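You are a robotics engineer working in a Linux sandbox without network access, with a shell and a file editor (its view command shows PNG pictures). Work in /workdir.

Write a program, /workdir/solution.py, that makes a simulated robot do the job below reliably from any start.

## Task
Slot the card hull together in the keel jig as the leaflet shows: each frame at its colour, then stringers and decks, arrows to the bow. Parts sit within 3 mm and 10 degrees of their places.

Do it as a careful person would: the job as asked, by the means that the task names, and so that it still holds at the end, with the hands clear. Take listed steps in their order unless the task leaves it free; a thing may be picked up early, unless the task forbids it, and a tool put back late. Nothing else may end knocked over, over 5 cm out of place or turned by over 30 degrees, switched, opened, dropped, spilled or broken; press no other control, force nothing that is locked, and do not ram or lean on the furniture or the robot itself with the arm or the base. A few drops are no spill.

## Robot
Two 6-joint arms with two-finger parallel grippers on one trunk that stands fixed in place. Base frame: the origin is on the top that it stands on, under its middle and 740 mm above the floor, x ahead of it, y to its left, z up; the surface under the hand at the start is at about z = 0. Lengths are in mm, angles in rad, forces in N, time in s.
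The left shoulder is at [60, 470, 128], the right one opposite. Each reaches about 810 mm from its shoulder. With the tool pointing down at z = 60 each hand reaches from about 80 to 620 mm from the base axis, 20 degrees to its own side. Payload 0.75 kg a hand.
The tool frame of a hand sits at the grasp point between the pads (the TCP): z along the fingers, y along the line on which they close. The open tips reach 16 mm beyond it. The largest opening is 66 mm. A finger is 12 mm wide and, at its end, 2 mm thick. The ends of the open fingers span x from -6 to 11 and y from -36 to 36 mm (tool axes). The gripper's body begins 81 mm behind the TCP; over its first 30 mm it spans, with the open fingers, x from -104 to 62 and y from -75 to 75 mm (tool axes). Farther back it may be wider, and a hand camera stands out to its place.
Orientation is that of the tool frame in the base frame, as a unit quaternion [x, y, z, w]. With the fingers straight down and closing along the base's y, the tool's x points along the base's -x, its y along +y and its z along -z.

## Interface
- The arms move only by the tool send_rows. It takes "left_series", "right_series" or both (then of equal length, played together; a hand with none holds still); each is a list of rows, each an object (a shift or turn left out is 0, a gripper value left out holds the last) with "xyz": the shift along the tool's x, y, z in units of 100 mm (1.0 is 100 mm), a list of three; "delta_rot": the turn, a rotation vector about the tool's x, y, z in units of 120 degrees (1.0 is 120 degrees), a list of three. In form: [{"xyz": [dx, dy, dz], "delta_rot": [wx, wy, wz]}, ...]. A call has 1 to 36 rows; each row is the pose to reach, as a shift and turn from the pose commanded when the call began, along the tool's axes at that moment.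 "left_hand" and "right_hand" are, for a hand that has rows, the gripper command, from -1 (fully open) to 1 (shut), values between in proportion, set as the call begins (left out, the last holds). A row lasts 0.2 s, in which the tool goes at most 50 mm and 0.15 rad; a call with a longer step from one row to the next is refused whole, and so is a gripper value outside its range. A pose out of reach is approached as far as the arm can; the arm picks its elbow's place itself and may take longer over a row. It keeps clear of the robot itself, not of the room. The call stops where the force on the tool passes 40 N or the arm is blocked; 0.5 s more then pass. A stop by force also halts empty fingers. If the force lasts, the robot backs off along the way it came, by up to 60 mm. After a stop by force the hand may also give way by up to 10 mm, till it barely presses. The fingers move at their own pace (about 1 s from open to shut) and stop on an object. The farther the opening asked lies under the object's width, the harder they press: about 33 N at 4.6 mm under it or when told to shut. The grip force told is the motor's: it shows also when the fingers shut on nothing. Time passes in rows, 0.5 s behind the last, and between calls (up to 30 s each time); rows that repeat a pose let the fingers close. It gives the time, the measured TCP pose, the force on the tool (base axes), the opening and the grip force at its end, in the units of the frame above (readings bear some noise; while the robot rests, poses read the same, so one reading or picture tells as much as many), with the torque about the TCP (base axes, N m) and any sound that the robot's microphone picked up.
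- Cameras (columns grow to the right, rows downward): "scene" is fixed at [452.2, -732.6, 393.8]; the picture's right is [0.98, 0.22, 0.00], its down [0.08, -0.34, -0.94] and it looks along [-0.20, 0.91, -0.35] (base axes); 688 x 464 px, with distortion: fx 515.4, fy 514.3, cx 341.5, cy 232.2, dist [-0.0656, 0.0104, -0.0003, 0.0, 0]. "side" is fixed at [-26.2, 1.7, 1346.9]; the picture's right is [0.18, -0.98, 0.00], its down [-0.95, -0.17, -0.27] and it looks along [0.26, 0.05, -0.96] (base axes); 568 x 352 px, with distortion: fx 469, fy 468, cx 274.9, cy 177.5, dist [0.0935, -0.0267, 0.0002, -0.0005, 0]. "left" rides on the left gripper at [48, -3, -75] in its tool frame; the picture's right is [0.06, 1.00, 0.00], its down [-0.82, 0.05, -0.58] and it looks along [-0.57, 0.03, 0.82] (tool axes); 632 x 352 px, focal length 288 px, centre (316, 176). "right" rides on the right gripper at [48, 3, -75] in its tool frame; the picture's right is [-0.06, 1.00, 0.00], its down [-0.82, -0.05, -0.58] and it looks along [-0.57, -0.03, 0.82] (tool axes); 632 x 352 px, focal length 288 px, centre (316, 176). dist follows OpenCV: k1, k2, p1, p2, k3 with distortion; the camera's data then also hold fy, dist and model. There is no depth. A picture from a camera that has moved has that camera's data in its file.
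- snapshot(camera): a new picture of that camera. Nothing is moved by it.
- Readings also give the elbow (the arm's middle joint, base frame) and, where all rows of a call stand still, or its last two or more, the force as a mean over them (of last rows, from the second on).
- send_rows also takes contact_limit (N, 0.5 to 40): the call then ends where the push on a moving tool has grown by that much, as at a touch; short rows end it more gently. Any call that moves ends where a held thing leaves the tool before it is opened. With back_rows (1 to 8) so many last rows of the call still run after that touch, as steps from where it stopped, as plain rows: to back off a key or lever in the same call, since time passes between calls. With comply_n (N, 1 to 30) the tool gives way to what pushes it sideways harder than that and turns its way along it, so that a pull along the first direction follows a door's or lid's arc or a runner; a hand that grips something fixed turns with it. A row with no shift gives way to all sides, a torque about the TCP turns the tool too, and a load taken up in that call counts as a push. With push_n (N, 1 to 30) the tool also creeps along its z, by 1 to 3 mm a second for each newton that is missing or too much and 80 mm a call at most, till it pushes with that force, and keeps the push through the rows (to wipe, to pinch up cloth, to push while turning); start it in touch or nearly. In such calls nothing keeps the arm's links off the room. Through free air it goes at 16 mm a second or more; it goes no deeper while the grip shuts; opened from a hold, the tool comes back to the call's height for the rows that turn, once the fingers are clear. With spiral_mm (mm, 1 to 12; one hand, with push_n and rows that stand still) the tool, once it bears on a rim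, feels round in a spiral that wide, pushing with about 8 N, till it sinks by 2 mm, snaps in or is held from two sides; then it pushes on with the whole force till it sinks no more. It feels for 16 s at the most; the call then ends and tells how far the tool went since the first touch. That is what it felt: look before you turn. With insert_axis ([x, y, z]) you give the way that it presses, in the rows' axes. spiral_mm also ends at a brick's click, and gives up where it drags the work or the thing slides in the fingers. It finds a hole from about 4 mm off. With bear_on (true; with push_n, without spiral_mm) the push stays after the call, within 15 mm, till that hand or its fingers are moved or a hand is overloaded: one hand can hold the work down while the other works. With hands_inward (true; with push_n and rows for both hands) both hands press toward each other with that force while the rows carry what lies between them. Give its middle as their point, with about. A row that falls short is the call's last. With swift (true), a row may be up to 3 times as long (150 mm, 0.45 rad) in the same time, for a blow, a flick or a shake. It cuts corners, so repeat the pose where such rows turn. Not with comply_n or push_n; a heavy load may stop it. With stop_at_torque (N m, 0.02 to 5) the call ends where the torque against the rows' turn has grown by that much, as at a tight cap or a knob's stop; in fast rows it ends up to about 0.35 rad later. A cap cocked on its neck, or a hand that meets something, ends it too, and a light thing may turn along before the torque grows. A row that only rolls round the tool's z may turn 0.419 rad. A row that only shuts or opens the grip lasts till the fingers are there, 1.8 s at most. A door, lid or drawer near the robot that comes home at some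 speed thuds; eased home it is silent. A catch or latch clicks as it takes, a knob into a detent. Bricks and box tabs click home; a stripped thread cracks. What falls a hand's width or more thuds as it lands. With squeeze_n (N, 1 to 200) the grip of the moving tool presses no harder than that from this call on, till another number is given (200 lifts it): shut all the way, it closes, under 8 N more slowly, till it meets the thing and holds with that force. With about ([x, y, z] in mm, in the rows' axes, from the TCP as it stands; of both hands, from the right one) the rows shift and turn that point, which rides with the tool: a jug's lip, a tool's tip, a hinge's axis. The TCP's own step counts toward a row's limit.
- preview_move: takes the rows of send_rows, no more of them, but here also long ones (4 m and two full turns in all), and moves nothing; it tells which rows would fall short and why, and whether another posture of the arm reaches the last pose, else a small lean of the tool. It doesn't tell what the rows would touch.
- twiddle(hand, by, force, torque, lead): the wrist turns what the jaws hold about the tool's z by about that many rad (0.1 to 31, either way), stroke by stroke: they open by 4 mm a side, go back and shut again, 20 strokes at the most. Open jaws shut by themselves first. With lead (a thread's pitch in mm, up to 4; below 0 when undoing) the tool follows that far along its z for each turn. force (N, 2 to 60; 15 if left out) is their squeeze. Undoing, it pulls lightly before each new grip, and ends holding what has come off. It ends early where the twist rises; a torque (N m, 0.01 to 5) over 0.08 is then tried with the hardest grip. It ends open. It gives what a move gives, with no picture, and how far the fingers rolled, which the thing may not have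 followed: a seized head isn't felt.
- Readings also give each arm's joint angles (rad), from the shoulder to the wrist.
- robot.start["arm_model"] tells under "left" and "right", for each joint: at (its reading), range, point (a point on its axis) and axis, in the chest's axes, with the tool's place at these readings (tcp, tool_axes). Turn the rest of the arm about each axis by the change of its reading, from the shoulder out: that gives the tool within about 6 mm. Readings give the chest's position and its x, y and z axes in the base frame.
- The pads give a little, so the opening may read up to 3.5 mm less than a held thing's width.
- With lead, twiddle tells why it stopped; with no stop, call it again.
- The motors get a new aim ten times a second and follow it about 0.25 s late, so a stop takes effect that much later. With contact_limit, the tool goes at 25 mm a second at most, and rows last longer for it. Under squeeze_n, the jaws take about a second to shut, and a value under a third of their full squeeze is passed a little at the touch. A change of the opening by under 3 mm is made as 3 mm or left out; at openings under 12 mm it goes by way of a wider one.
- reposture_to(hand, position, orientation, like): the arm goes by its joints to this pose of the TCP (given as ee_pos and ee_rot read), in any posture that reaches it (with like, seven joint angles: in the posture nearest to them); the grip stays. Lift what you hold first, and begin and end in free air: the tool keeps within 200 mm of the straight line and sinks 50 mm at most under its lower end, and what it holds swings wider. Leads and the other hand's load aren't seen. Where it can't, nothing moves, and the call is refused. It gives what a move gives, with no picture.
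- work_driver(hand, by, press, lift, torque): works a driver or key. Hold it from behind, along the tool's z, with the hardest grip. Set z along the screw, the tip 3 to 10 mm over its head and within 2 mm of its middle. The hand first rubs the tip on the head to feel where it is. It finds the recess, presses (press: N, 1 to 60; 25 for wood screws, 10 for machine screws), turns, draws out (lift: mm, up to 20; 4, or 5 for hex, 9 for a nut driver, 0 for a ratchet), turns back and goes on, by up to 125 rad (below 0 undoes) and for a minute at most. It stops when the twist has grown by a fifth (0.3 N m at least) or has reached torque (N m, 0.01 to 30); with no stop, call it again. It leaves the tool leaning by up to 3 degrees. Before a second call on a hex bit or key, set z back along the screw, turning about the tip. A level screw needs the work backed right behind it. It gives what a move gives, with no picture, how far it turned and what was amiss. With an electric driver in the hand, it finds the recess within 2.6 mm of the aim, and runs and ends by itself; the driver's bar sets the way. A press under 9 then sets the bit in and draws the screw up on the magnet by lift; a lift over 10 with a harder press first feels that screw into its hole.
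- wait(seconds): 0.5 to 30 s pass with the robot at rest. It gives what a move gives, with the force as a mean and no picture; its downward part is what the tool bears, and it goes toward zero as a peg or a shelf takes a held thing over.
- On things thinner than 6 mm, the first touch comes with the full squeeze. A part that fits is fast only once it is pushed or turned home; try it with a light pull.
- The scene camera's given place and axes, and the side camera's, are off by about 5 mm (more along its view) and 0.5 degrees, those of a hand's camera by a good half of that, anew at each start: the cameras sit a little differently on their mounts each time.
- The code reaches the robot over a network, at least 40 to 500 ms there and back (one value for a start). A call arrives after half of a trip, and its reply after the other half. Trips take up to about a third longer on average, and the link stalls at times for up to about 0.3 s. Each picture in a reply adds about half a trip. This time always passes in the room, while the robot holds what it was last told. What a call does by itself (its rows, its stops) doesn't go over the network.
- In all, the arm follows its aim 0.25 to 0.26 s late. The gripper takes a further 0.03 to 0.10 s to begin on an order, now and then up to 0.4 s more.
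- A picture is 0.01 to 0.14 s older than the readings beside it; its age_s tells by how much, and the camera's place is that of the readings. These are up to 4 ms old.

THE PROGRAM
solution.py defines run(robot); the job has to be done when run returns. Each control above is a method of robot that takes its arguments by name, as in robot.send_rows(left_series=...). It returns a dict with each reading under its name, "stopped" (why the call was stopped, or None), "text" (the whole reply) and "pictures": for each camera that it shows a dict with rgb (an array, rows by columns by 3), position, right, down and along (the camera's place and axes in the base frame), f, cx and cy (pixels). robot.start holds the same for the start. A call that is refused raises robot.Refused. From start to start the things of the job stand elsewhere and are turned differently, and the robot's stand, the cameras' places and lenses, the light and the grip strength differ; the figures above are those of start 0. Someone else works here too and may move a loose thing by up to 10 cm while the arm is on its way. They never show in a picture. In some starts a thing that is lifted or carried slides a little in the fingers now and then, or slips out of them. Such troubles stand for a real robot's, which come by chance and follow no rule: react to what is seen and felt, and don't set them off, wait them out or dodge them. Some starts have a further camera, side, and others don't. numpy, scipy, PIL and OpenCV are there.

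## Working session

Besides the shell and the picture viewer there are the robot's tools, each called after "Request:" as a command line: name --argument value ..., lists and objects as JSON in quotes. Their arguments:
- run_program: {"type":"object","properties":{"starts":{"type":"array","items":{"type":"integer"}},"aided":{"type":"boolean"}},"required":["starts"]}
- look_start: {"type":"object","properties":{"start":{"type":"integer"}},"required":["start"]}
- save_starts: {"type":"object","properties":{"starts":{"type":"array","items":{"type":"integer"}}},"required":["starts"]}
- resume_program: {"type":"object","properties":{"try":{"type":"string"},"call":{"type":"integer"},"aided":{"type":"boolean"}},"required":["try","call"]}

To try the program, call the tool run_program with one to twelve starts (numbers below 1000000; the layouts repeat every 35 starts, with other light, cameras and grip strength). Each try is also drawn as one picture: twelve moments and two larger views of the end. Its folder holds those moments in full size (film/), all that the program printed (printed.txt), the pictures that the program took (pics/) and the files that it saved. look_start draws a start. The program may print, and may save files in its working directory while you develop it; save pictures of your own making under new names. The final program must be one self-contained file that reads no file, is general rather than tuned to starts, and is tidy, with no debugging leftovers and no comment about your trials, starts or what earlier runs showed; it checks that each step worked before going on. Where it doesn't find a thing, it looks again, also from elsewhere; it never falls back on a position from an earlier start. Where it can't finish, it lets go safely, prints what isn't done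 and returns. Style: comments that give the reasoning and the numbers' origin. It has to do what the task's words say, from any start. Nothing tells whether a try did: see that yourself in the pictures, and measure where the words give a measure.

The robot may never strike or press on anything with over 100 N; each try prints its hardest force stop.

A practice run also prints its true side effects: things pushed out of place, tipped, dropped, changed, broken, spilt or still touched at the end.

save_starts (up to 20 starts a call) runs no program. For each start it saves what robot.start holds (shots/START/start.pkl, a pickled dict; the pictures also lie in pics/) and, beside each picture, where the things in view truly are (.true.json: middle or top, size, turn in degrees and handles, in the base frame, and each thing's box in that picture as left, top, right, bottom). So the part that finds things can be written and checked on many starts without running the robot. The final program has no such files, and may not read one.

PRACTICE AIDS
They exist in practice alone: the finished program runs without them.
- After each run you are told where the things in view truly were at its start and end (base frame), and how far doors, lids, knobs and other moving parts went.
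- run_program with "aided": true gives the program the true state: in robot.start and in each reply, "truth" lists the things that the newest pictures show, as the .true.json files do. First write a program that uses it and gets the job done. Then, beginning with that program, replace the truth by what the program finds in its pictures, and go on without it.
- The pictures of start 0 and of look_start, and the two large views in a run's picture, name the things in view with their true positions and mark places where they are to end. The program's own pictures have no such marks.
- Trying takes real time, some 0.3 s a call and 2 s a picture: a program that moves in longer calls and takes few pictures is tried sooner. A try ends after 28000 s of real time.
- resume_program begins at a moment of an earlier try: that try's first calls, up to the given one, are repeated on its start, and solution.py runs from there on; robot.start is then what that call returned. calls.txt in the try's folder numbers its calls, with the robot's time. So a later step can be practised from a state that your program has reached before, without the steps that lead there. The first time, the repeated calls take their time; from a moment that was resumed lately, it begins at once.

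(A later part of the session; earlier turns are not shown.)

View /workdir/v/s0_scene.png

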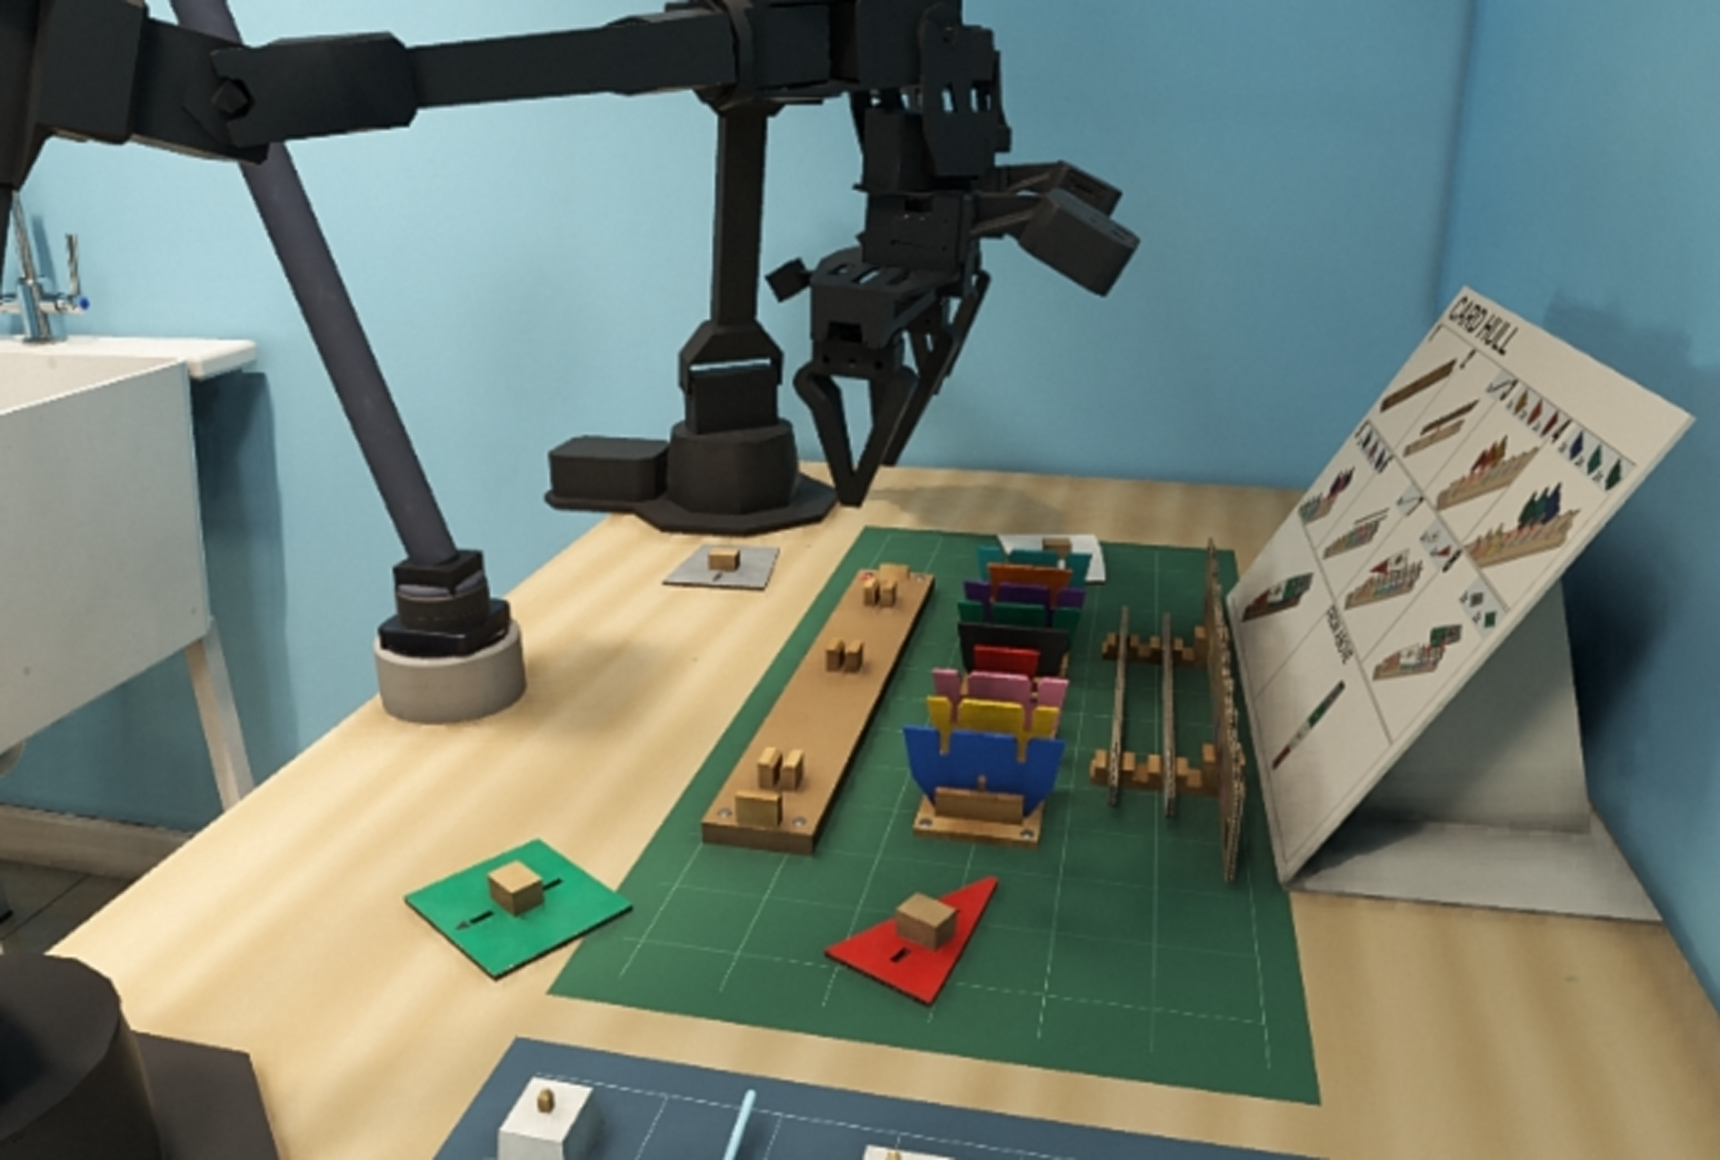

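View /workdir/v/s0_left.png

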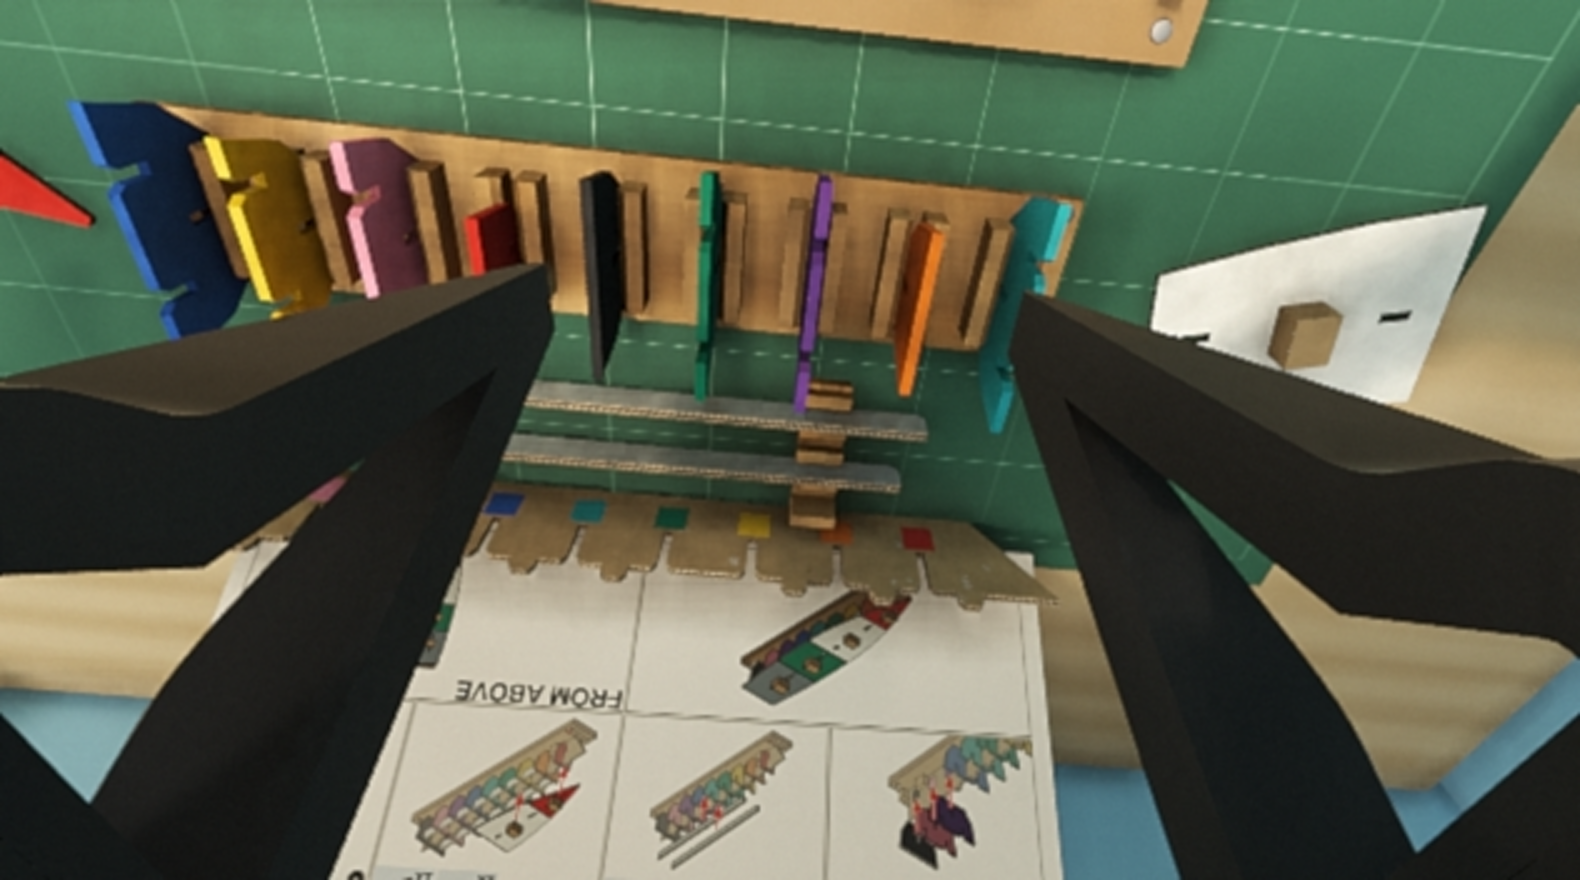

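View /workdir/v/s0_side.png

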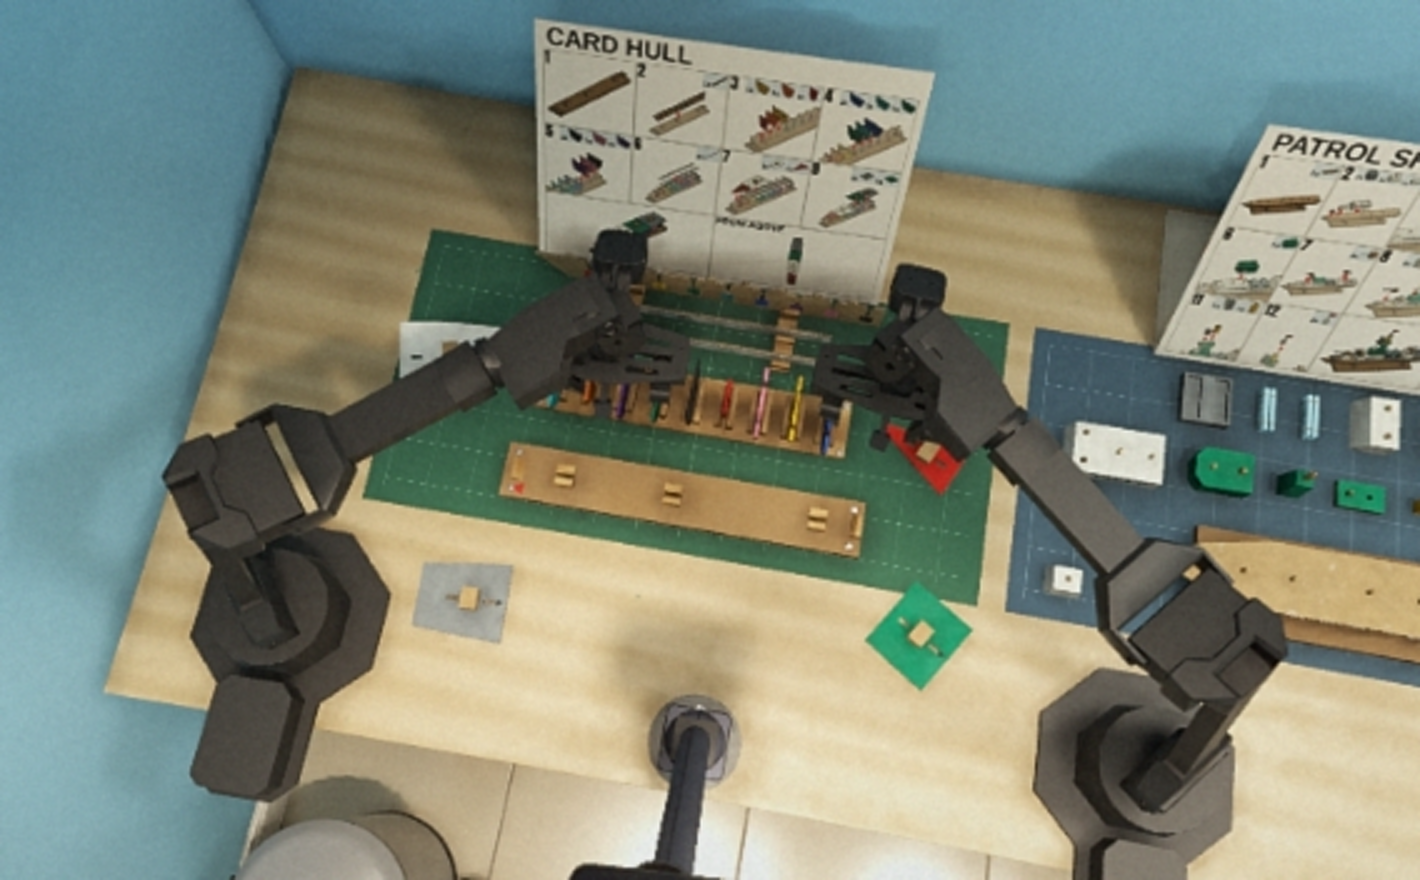

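```bash
cd /workdir; python3 -c "
import cv2, numpy as np
ims=[cv2.imread(f'shots/{s}/pics/000_side.png') for s in range(1,13)]
print([i.shape for i in ims])
ims=[cv2.resize(i,(568,352)) for i in ims]
cv2.imwrite('v/m_side.png',np.vstack([np.hstack(ims[i*3:i*3+3]) for i in range(4)]))
ims=[cv2.imread(f'shots/{s}/pics/000_scene.png') for s in range(1,13)]
print([i.shape for i in ims])
ims=[cv2.resize(i,(568,380)) for i in ims]
cv2.imwrite('v/m_scene.png',np.vstack([np.hstack(ims[i*3:i*3+3]) for i in range(4)]))
"

```

```text
[(352, 568, 3), (352, 568, 3), (352, 568, 3), (352, 568, 3), (352, 568, 3), (352, 568, 3), (352, 568, 3), (352, 568, 3), (352, 568, 3), (352, 568, 3), (352, 568, 3), (352, 568, 3)]
[(464, 688, 3), (464, 688, 3), (464, 688, 3), (464, 688, 3), (464, 688, 3), (464, 688, 3), (464, 688, 3), (464, 688, 3), (464, 688, 3), (464, 688, 3), (464, 688, 3), (464, 688, 3)]
```

View /workdir/v/m_side.png

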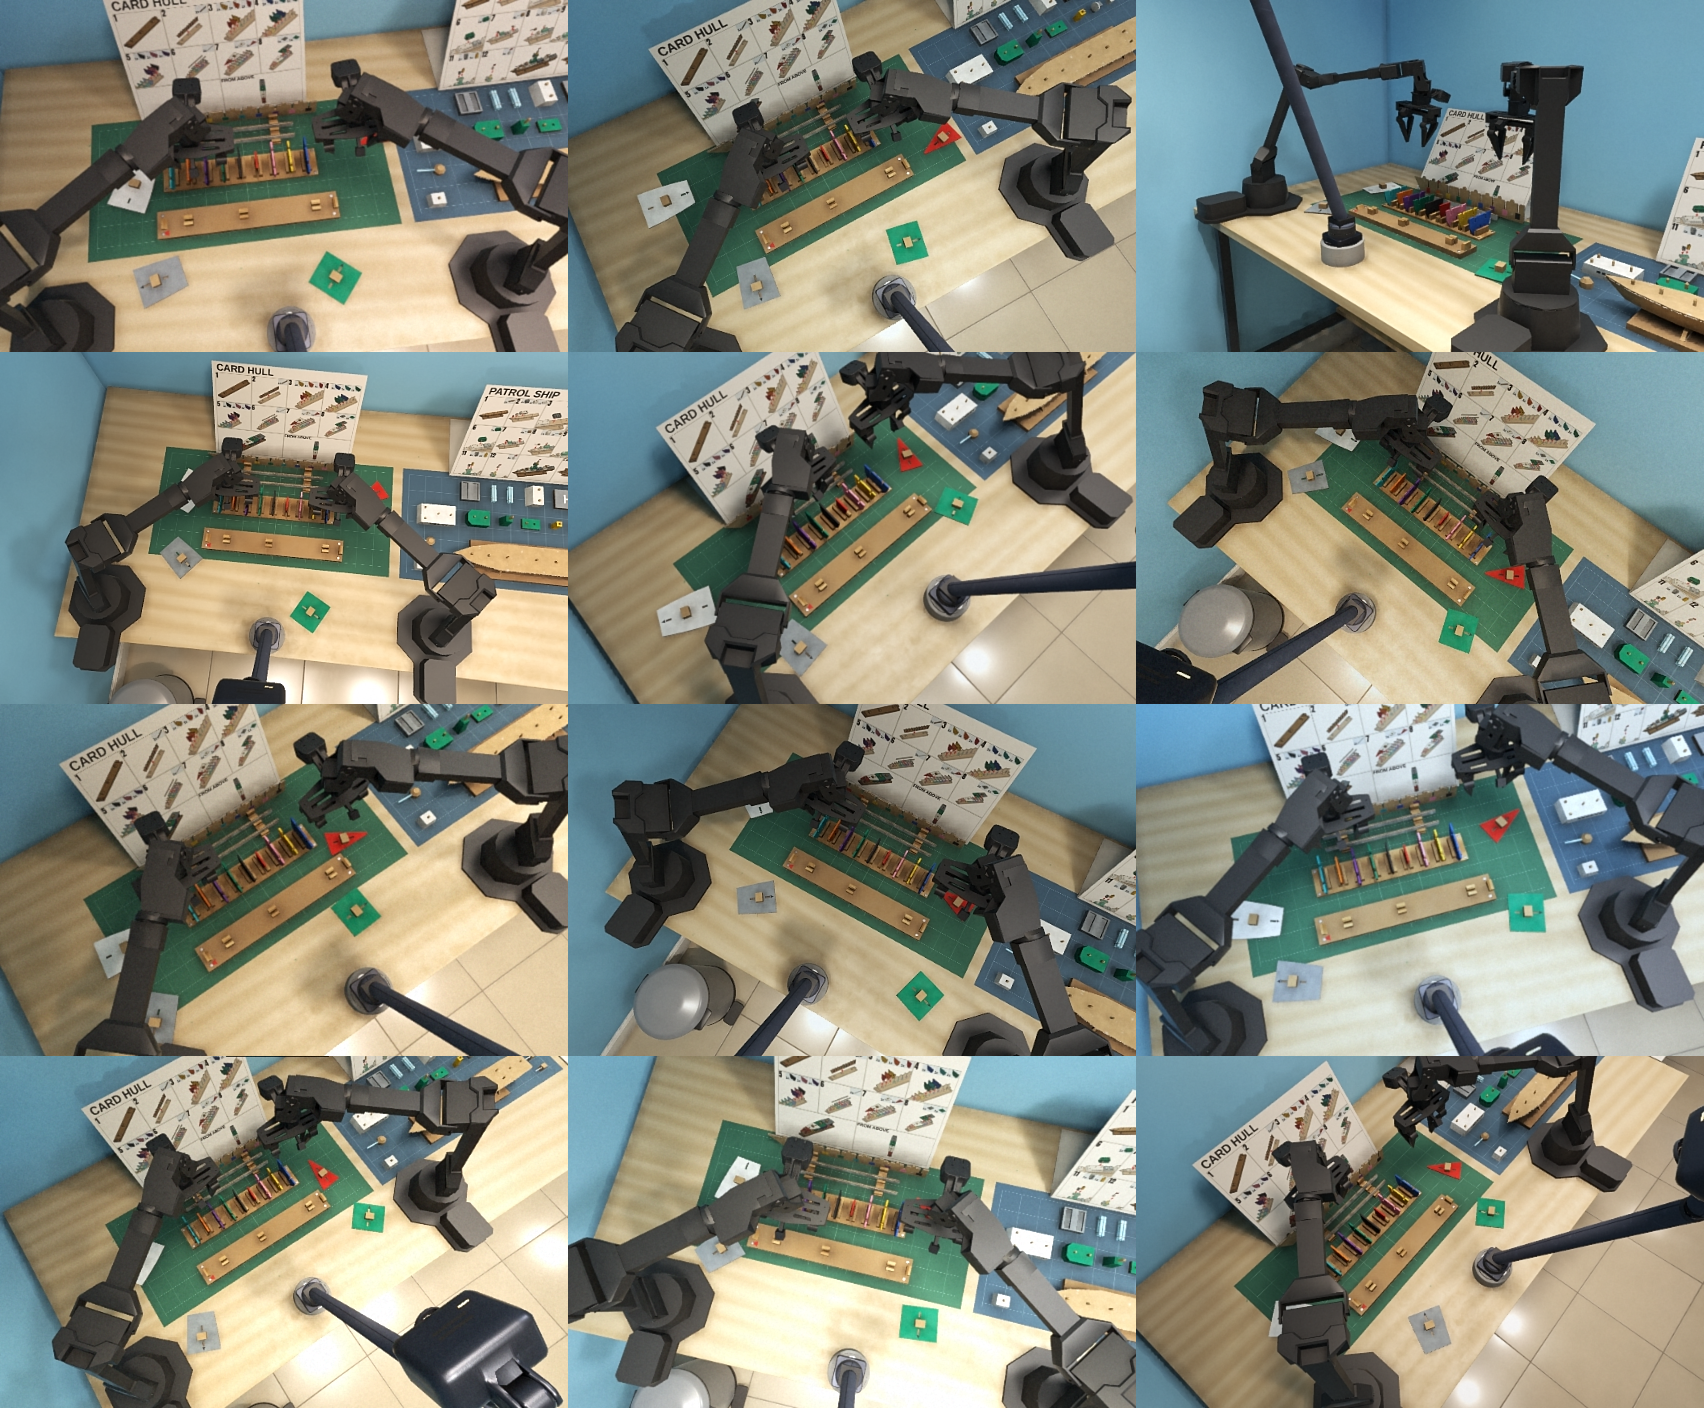

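View /workdir/v/m_scene.png

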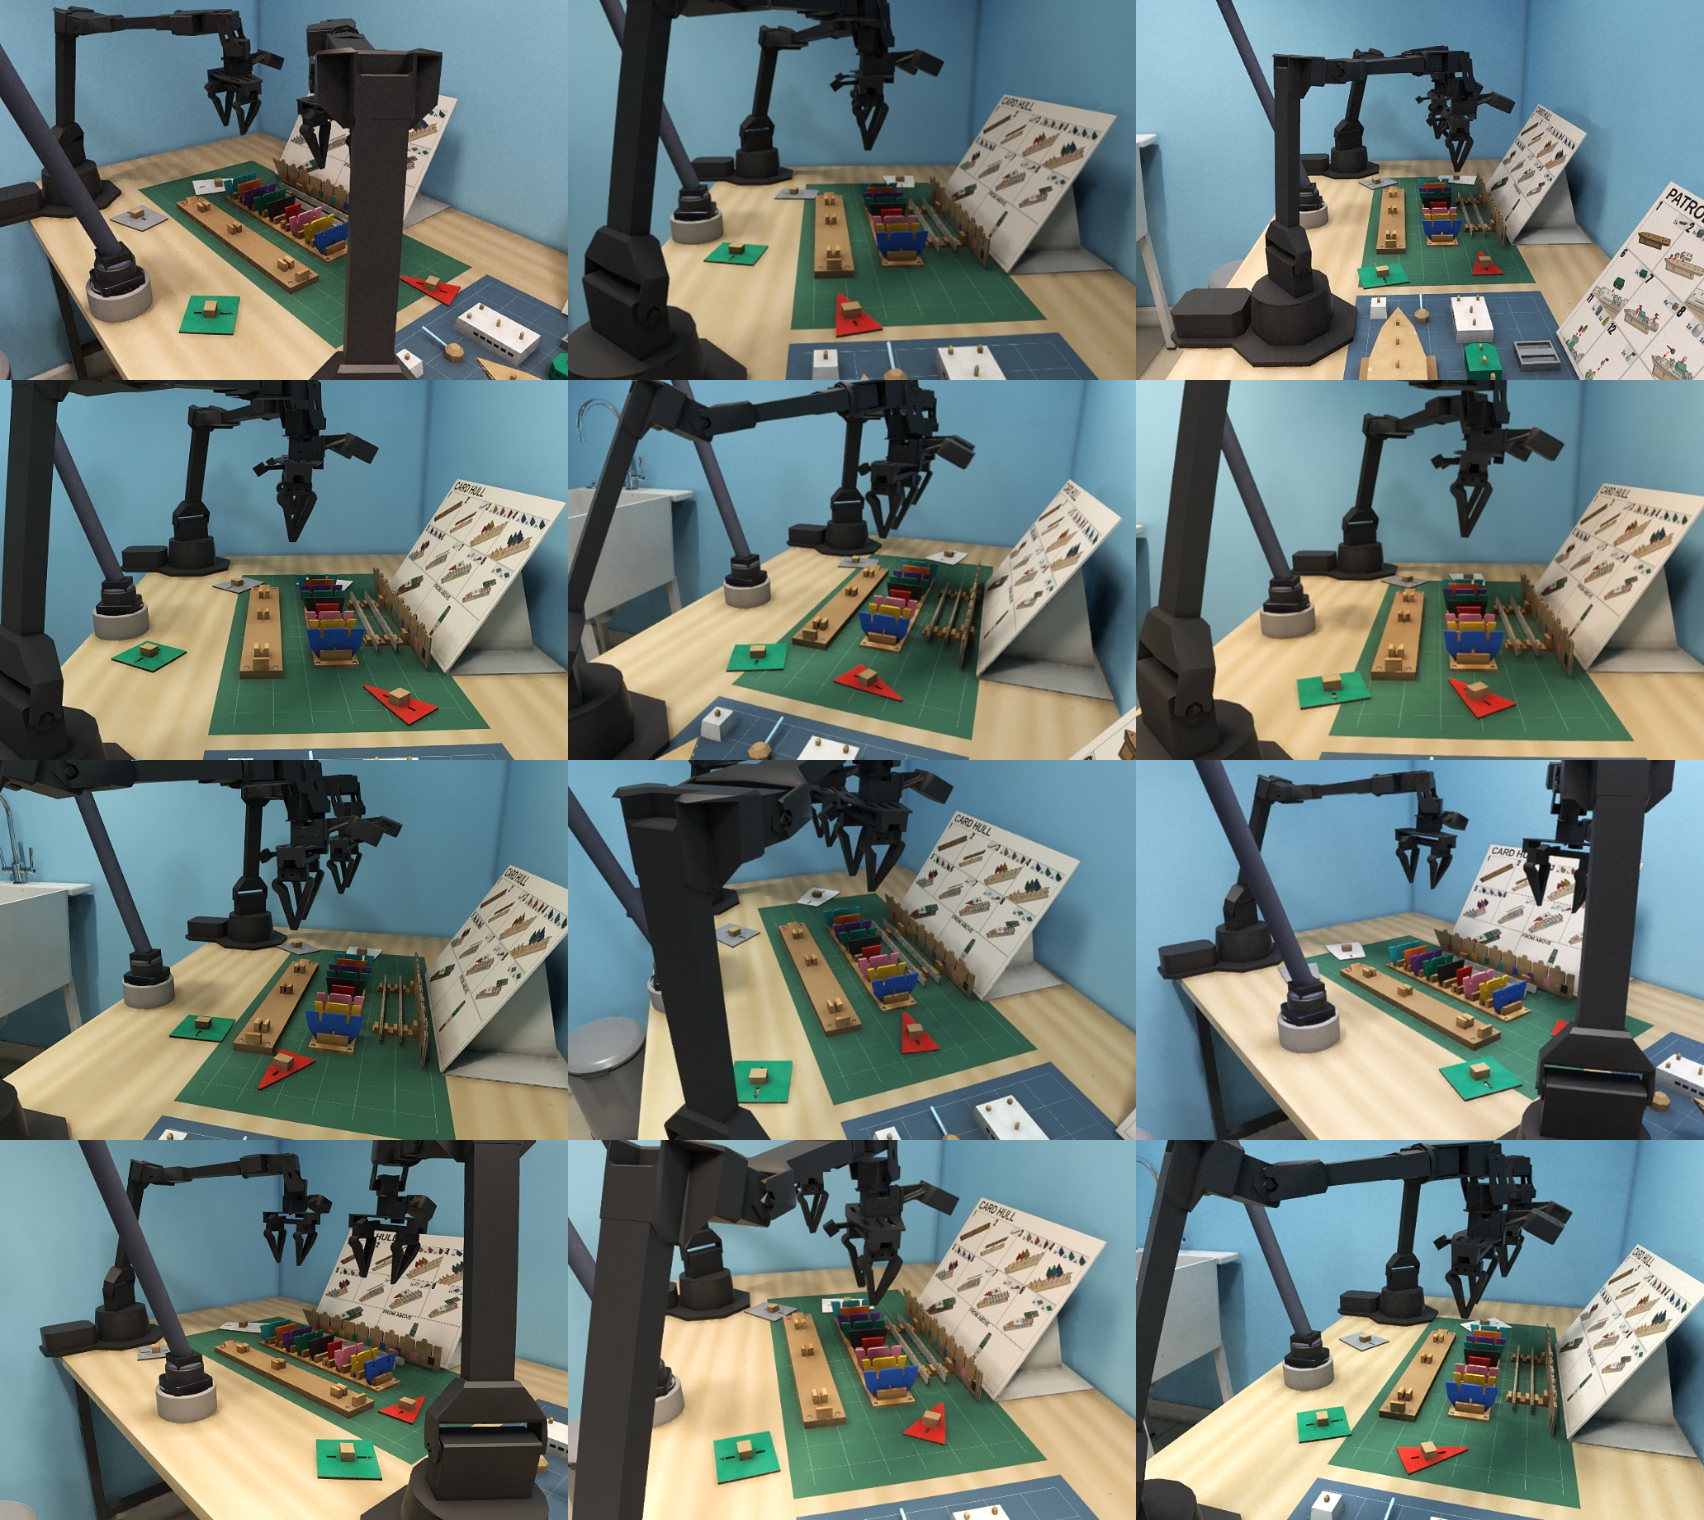

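```bash
cd /workdir; cat > solution.py <<'EOF'
import numpy as np, os, sys, pickle, time
from scipy.spatial.transform import Rotation as Rot
import cv2

DOWN = np.array([[-1.,0,0],[0,1,0],[0,0,-1]])
def Rz(d): return Rot.from_euler('z', d, degrees=True).as_matrix()
def Ry(d): return Rot.from_euler('y', d, degrees=True).as_matrix()
def Rx(d): return Rot.from_euler('x', d, degrees=True).as_matrix()

class Arm:
    def __init__(s, robot, name):
        s.robot, s.name = robot, name
        s.p = np.array(robot.start[name+'_ee_pos']); s.R = Rot.from_quat(robot.start[name+'_ee_rot']).as_matrix()
    def go(s, p, R, grip=None, step=35, hold=2, **kw):
        p = np.array(p, float)
        d = s.R.T @ (p - s.p); w = Rot.from_matrix(s.R.T @ R).as_rotvec()
        n = int(max(1, np.ceil(np.linalg.norm(d)/step), np.ceil(np.linalg.norm(w)/0.13)))
        rows = [{'xyz': list(d*min(i, n)/n/100), 'delta_rot': list(w*min(i, n)/n/np.radians(120))} for i in range(1, n+1+hold)]
        a = {s.name+'_series': rows}
        if grip is not None: a[s.name+'_hand'] = grip
        r = s.robot.send_rows(**a, **kw)
        s.p, s.R = p, R
        e = np.array(r[s.name+'_ee_pos']) - p
        er = np.degrees(Rot.from_matrix(Rot.from_quat(r[s.name+'_ee_rot']).as_matrix() @ R.T).as_rotvec())
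        print(s.name, 'cmd', p.round(1), 'err', e.round(1), er.round(1), 'F', r[s.name+'_force'], r['stopped'], 't', r['time'], list(r.get('pictures', {})))
        return r

def run(robot):
    print(os.getcwd(), os.listdir('.'), sys.version, os.path.exists('/workdir/v'), os.cpu_count())
    print([a for a in dir(robot) if not a.startswith('__')])
    print(robot.start.keys())
    L, Rr = Arm(robot, 'left'), Arm(robot, 'right')
    r = Rr.go([300,-300,230], DOWN)
    print(r['text']); print(r.keys())
    r = robot.snapshot(camera='left'); print(r['text']); print(r.keys())
    for p, R in [([400,150,230], Ry(-35)@DOWN), ([480,150,230], Ry(-45)@DOWN), ([480,0,230], Ry(-45)@DOWN), ([400,70,150], DOWN), ([440,200,130], DOWN), ([440,70,130], DOWN), ([440,-60,130], DOWN),
                 ([250,70,200], DOWN), ([250,220,100], DOWN), ([250,70,100], DOWN), ([250,-80,100], DOWN)]:
        L.go(p, R)
        r = robot.snapshot(camera='left')
    print(r.get('truth'))
EOF
```

```text
(no output)
```

Request:
run_program --starts '[0]' --aided true

```text
start 0: the program ran to its end; ended at 28 s after 24 calls; force stops 0; side effects: none; picture: runs/003_start0/film.png
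truly, at the start (base frame, mm): keel middle [523.0, 75.0, 36.0], turned -90.0 degrees; red frame middle [385.0, 30.0, 31.0], turned -90.0 degrees; orange frame middle [385.0, 190.0, 31.0], turned -90.0 degrees; yellow frame middle [385.0, -50.0, 31.0], turned -90.0 degrees; green frame middle [385.0, 110.0, 31.0], turned -90.0 degrees; teal frame middle [385.0, 230.0, 31.0], turned -90.0 degrees; blue frame middle [385.0, -90.0, 31.0], turned -90.0 degrees; purple frame middle [385.0, 150.0, 31.0], turned -90.0 degrees; pink frame middle [385.0, -10.0, 31.0], turned -90.0 degrees; black frame middle [385.0, 70.0, 31.0], turned -90.0 degrees; stringer middle [459.0, 70.0, 14.0], turned -90.0 degrees; stringer middle [491.0, 63.0, 14.0], turned -90.0 degrees; bow deck middle [378.0, -201.0, 10.0], turned -116.0 degrees; fore deck middle [395.0, 367.0, 10.0], turned 103.0 degrees; middle deck middle [161.0, -228.0, 10.0], turned 58.0 degrees; stern deck middle [110.0, 288.0, 10.0], turned 93.0 degrees
truly, at the end (base frame, mm): keel middle [523.0, 75.0, 36.0], turned -90.0 degrees; red frame middle [385.0, 30.0, 31.0], turned -90.0 degrees; orange frame middle [385.0, 190.0, 31.0], turned -90.0 degrees; yellow frame middle [385.0, -50.0, 31.0], turned -90.0 degrees; green frame middle [385.0, 110.0, 31.0], turned -90.0 degrees; teal frame middle [385.0, 230.0, 31.0], turned -90.0 degrees; blue frame middle [385.0, -90.0, 31.0], turned -90.0 degrees; purple frame middle [385.0, 150.0, 31.0], turned -90.0 degrees; pink frame middle [385.0, -10.0, 31.0], turned -90.0 degrees; black frame middle [385.0, 70.0, 31.0], turned -90.0 degrees; stringer middle [459.0, 70.0, 14.0], turned -90.0 degrees; stringer middle [491.0, 63.0, 14.0], turned -90.0 degrees; bow deck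 middle [378.0, -201.0, 10.0], turned -116.0 degrees; fore deck middle [395.0, 367.0, 10.0], turned 103.0 degrees; middle deck middle [161.0, -228.0, 10.0], turned 58.0 degrees; stern deck middle [110.0, 288.0, 10.0], turned 93.0 degrees
5, -11.2, 1.9] None t 20.1 []
left cmd [250. 220. 100.] err [  0.  104.7   0.2] [ 0.   0.2 -0.3] F [9.2, -8.4, -0.1] None t 22.6 []
left cmd [250.  70. 100.] err [ -0.3 106.6   1.5] [-0.6 -0.3 -0.2] F [-6.1, 11.0, -2.1] None t 25.0 []
left cmd [250. -80. 100.] err [  0.5 105.6   2.4] [-0.3 -0.3 -0.3] F [-5.7, 16.7, -2.5] None t 27.3 []
[{'name': 'keel', 'centre': [523.0, 75.0, 36.0], 'size': [420.0, 4.0, 60.0], 'yaw': -90.0, 'tilt': 0, 'foot_top_z': [6.0, 66.0]}, {'name': 'red frame', 'centre': [385.0, 30.0, 31.0], 'size': [4.0, 42.0, 50.0], 'yaw': -90.0, 'tilt': 0, 'foot_top_z': [6.0, 56.0]}, {'name': 'orange frame', 'centre': [385.0, 190.0, 31.0], 'size': [4.0, 64.0, 50.0], 'yaw': -90.0, 'tilt': 0, 'foot_top_z': [6.0, 56.0]}, {'name': 'yellow frame', 'centre': [385.0, -50.0, 31.0], 'size': [4.0, 78.0, 50.0], 'yaw': -90.0, 'tilt': 0, 'foot_top_z': [6.0, 56.0]}, {'name': 'green frame', 'centre': [385.0, 110.0, 31.0], 'size': [4.0, 88.0, 50.0], 'yaw': -90.0, 'tilt': 0, 'foot_top_z': [6.0, 56.0]}, {'name': 'teal frame', 'centre': [385.0, 230.0, 31.0], 'size': [4.0, 92.0, 50.0], 'yaw': -90.0, 'tilt': 0, 'foot_top_z': [6.0, 56.0]}, {'name': 'blue frame', 'centre': [385.0, -90.0, 31.0], 'size': [4.0, 92.0, 50.0], 'yaw': -90.0, 'tilt': 0, 'foot_top_z': [6.0, 56.0]}, {'name': 'purple frame', 'centre': [385.0, 150.0, 31.0], 'size': [4.0, 90.0, 50.0], 'yaw': -90.0, 'tilt': 0, 'foot_top_z': [6.0, 56.0]}, {'name': 'pink frame', 'centre': [385.0, -10.0, 31.0], 'size': [4.0, 84.0, 50.0], 'yaw': -90.0, 'tilt': 0, 'foot_top_z': [6.0, 56.0]}, {'name': 'black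 frame', 'centre': [385.0, 70.0, 31.0], 'size': [4.0, 76.0, 50.0], 'yaw': -90.0, 'tilt': 0, 'foot_top_z': [6.0, 56.0]}, {'name': 'stringer', 'centre': [459.0, 70.0, 14.0], 'size': [285.0, 4.0, 16.0], 'yaw': -90.0, 'tilt': 0, 'foot_top_z': [6.0, 22.0]}, {'name': 'stringer', 'centre': [491.0, 63.0, 14.0], 'size': [285.0, 4.0, 16.0], 'yaw': -90.0, 'tilt': 0, 'foot_top_z': [6.0, 22.0]}, {'name': 'bow deck', 'centre': [378.0, -201.0, 10.0], 'size': [104.0, 63.0, 19.0], 'yaw': -116.0, 'tilt': 0, 'foot_top_z': [0.0, 19.0]}, {'name': 'fore deck', 'centre': [395.0, 367.0, 10.0], 'size': [124.0, 92.0, 19.0], 'yaw': 103.0, 'tilt': 0, 'foot_top_z': [0.0, 19.0]}, {'name': 'middle deck', 'centre': [161.0, -228.0, 10.0], 'size': [82.0, 92.0, 19.0], 'yaw': 58.0, 'tilt': 0, 'foot_top_z': [0.0, 19.0]}, {'name': 'stern deck', 'centre': [110.0, 288.0, 10.0], 'size': [102.0, 90.0, 19.0], 'yaw': 93.0, 'tilt': 0, 'foot_top_z': [0.0, 19.0]}]
```

```bash
cd /workdir/runs/003_start0; ls -R | head -70; cut -c1-400 printed.txt | head -90; cat calls.txt | cut -c1-200
```

```text
.:
calls.txt
film
film.png
pics
printed.txt
solution.py

./film:
00_0s.png
01_0s.png
02_7s.png
03_7s.png
04_12s.png
05_12s.png
06_17s.png
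07_17s.png
08_23s.png
09_23s.png
10_28s.png
11_28s.png

./pics:
000_left.json
000_left.png
000_right.json
000_right.png
000_scene.json
000_scene.png
000_side.json
000_side.png
002_left.json
002_left.png
004_left.json
004_left.png
007_left.json
007_left.png
009_left.json
009_left.png
012_left.json
012_left.png
014_left.json
014_left.png
016_left.json
016_left.png
019_left.json
019_left.png
021_left.json
021_left.png
024_left.json
024_left.png
026_left.json
026_left.png
028_left.json
028_left.png
/workdir/runs/003_start0 ['.link', 'solution.py', 'printed.txt', 'pics'] 3.13.15 (main, Aug  5 2026, 12:25:43) [GCC 15.3.0] True 2
['Refused', '_answer', '_n', 'start']
dict_keys(['stopped', 'text', 'time', 'left_ee_pos', 'left_ee_rot', 'left_force', 'left_wrist_torque', 'left_opening', 'left_grip_force', 'left_joint angles', 'left_elbow', 'right_ee_pos', 'right_ee_rot', 'right_force', 'right_wrist_torque', 'right_opening', 'right_grip_force', 'right_joint angles', 'right_elbow', 'chest position', 'chest axes', 'truth', 'pictures', 'arm_model'])
right cmd [ 300. -300.  230.] err [ 2.1  0.9 -1.1] [-0.1  0.5 -0.1] F [11.6, 9.1, 4.6] None t 2.3 []
time: 2.3
left_ee_pos: [325.1, 140.7, 221.2]
left_ee_rot: [0.001, 1.0, 0.005, -0.004]
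left_force: [-0.9, 1.0, -0.9]
left_mean force: [-1.15, 1.31, -0.87]
left_wrist_torque: [-0.08, -0.04, -0.02]
left_opening: 65.9
left_grip_force: 0.1
left_joint angles: [0.894, 0.225, 0.0, 1.299, 0.0, 1.628, 0.892]
left_elbow: [137.9, 373.1, 406.9]
right_ee_pos: [302.1, -299.1, 228.9]
right_ee_rot: [0.001, 1.0, -0.001, -0.004]
right_force: [11.6, 9.1, 4.6]
right_mean force: [10.79, 8.89, 4.35]
right_wrist_torque: [0.1, -0.29, -0.02]
right_opening: 65.9
right_grip_force: 0.0
right_joint angles: [0.613, -0.202, 0.0, 1.789, 0.003, 1.564, 0.614]
right_elbow: [59.0, -471.1, 434.0]
right joints allow a turn about the tool's z of: [2.443, -3.665]
chest position: [-0.2, -0.2, 128.0]
chest axes: [[1.0, 0.0, 0.0], [0.0, 1.0, 0.0], [0.0, 0.0, 1.0]]
dict_keys(['stopped', 'text', 'time', 'left_ee_pos', 'left_ee_rot', 'left_force', 'left_mean force', 'left_wrist_torque', 'left_opening', 'left_grip_force', 'left_joint angles', 'left_elbow', 'right_ee_pos', 'right_ee_rot', 'right_force', 'right_mean force', 'right_wrist_torque', 'right_opening', 'right_grip_force', 'right_joint angles', 'right_elbow', "right joints allow a turn about the tool's z
taken
dict_keys(['stopped', 'text', 'taken', 'truth', 'pictures'])
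left cmd [400. 150. 230.] err [ 2.  -0.8 -9.9] [ 0.6  0.7 -0. ] F [10.6, -13.5, 4.1] None t 4.6 []
left cmd [480. 150. 230.] err [-2.8  1.4  1. ] [-0.3  0.2 -0.1] F [-9.5, 9.3, -2.5] None t 6.5 []
left cmd [480.   0. 230.] err [-0.3  1.5  3.8] [-0.4 -0.2 -0. ] F [-13.9, 25.1, -9.0] None t 8.9 []
left cmd [400.  70. 150.] err [  0.2  -2.6 -15.3] [ 1.1  0.8 -0.2] F [17.4, -21.3, 2.7] None t 11.6 []
left cmd [440. 200. 130.] err [  0.9  -1.1 -10.1] [ 0.7  1.1 -0.2] F [16.5, -12.2, 1.8] None t 13.8 []
left cmd [440.  70. 130.] err [ 1.8 -0.7  3.6] [-0.3 -0.1 -0.2] F [-18.8, 21.7, -7.7] None t 15.9 []
left cmd [440. -60. 130.] err [  1.4 104.4   5.6] [-0.7 -0.3 -0.5] F [-8.4, 10.9, -1.7] None t 17.1 []
left cmd [250.  70. 200.] err [ -1.3 103.9  -6.2] [ 0.3  0.2 -0.3] F [8.5, -11.2, 1.9] None t 20.1 []
left cmd [250. 220. 100.] err [  0.  104.7   0.2] [ 0.   0.2 -0.3] F [9.2, -8.4, -0.1] None t 22.6 []
left cmd [250.  70. 100.] err [ -0.3 106.6   1.5] [-0.6 -0.3 -0.2] F [-6.1, 11.0, -2.1] None t 25.0 []
left cmd [250. -80. 100.] err [  0.5 105.6   2.4] [-0.3 -0.3 -0.3] F [-5.7, 16.7, -2.5] None t 27.3 []
[{'name': 'keel', 'centre': [523.0, 75.0, 36.0], 'size': [420.0, 4.0, 60.0], 'yaw': -90.0, 'tilt': 0, 'foot_top_z': [6.0, 66.0]}, {'name': 'red frame', 'centre': [385.0, 30.0, 31.0], 'size': [4.0, 42.0, 50.0], 'yaw': -90.0, 'tilt': 0, 'foot_top_z': [6.0, 56.0]}, {'name': 'orange frame', 'centre': [385.0, 190.0, 31.0], 'size': [4.0, 64.0, 50.0], 'yaw': -90.0, 'tilt': 0, 'foot_top_z': [6.0, 56.0]}, 
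1 2.3 s send_rows
2 2.4 s snapshot
3 4.6 s send_rows
4 4.8 s snapshot
5 6.5 s send_rows
6 6.7 s snapshot
7 8.9 s send_rows
8 9.1 s snapshot
9 11.6 s send_rows
10 11.8 s snapshot
11 13.8 s send_rows
12 13.9 s snapshot
13 15.9 s send_rows
14 16.1 s snapshot
15 17.1 s send_rows
16 17.3 s snapshot
17 20.1 s send_rows
18 20.2 s snapshot
19 22.6 s send_rows
20 22.8 s snapshot
21 25.0 s send_rows
22 25.1 s snapshot
23 27.3 s send_rows
24 27.5 s snapshot
```

View /workdir/runs/003_start0/film.png

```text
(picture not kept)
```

```bash
cd /workdir; cat > mont.py <<'EOF'
import sys, cv2, numpy as np
# usage: mont.py out scale cols files...
out, sc, cols = sys.argv[1], float(sys.argv[2]), int(sys.argv[3])
ims=[]
for f in sys.argv[4:]:
    im=cv2.imread(f); im=cv2.resize(im,None,fx=sc,fy=sc,interpolation=cv2.INTER_CUBIC if sc>1 else cv2.INTER_AREA)
    cv2.putText(im,f.split('/')[-1][:-4],(3,14),0,0.5,(0,255,255),1)
    ims.append(im)
h=max(i.shape[0] for i in ims); w=max(i.shape[1] for i in ims)
ims=[cv2.copyMakeBorder(i,0,h-i.shape[0],0,w-i.shape[1],0) for i in ims]
while len(ims)%cols: ims.append(np.zeros_like(ims[0]))
cv2.imwrite(out,np.vstack([np.hstack(ims[i:i+cols]) for i in range(0,len(ims),cols)]))
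EOF
P=runs/003_start0/pics; python3 mont.py v/a.png 1.5 2 $P/004_left.png $P/007_left.png $P/009_left.png $P/012_left.png $P/014_left.png $P/016_left.png;  python3 mont.py v/b.png 1.5 2 $P/021_left.png $P/024_left.png $P/026_left.png $P/028_left.png
```

```text
(no output)
```

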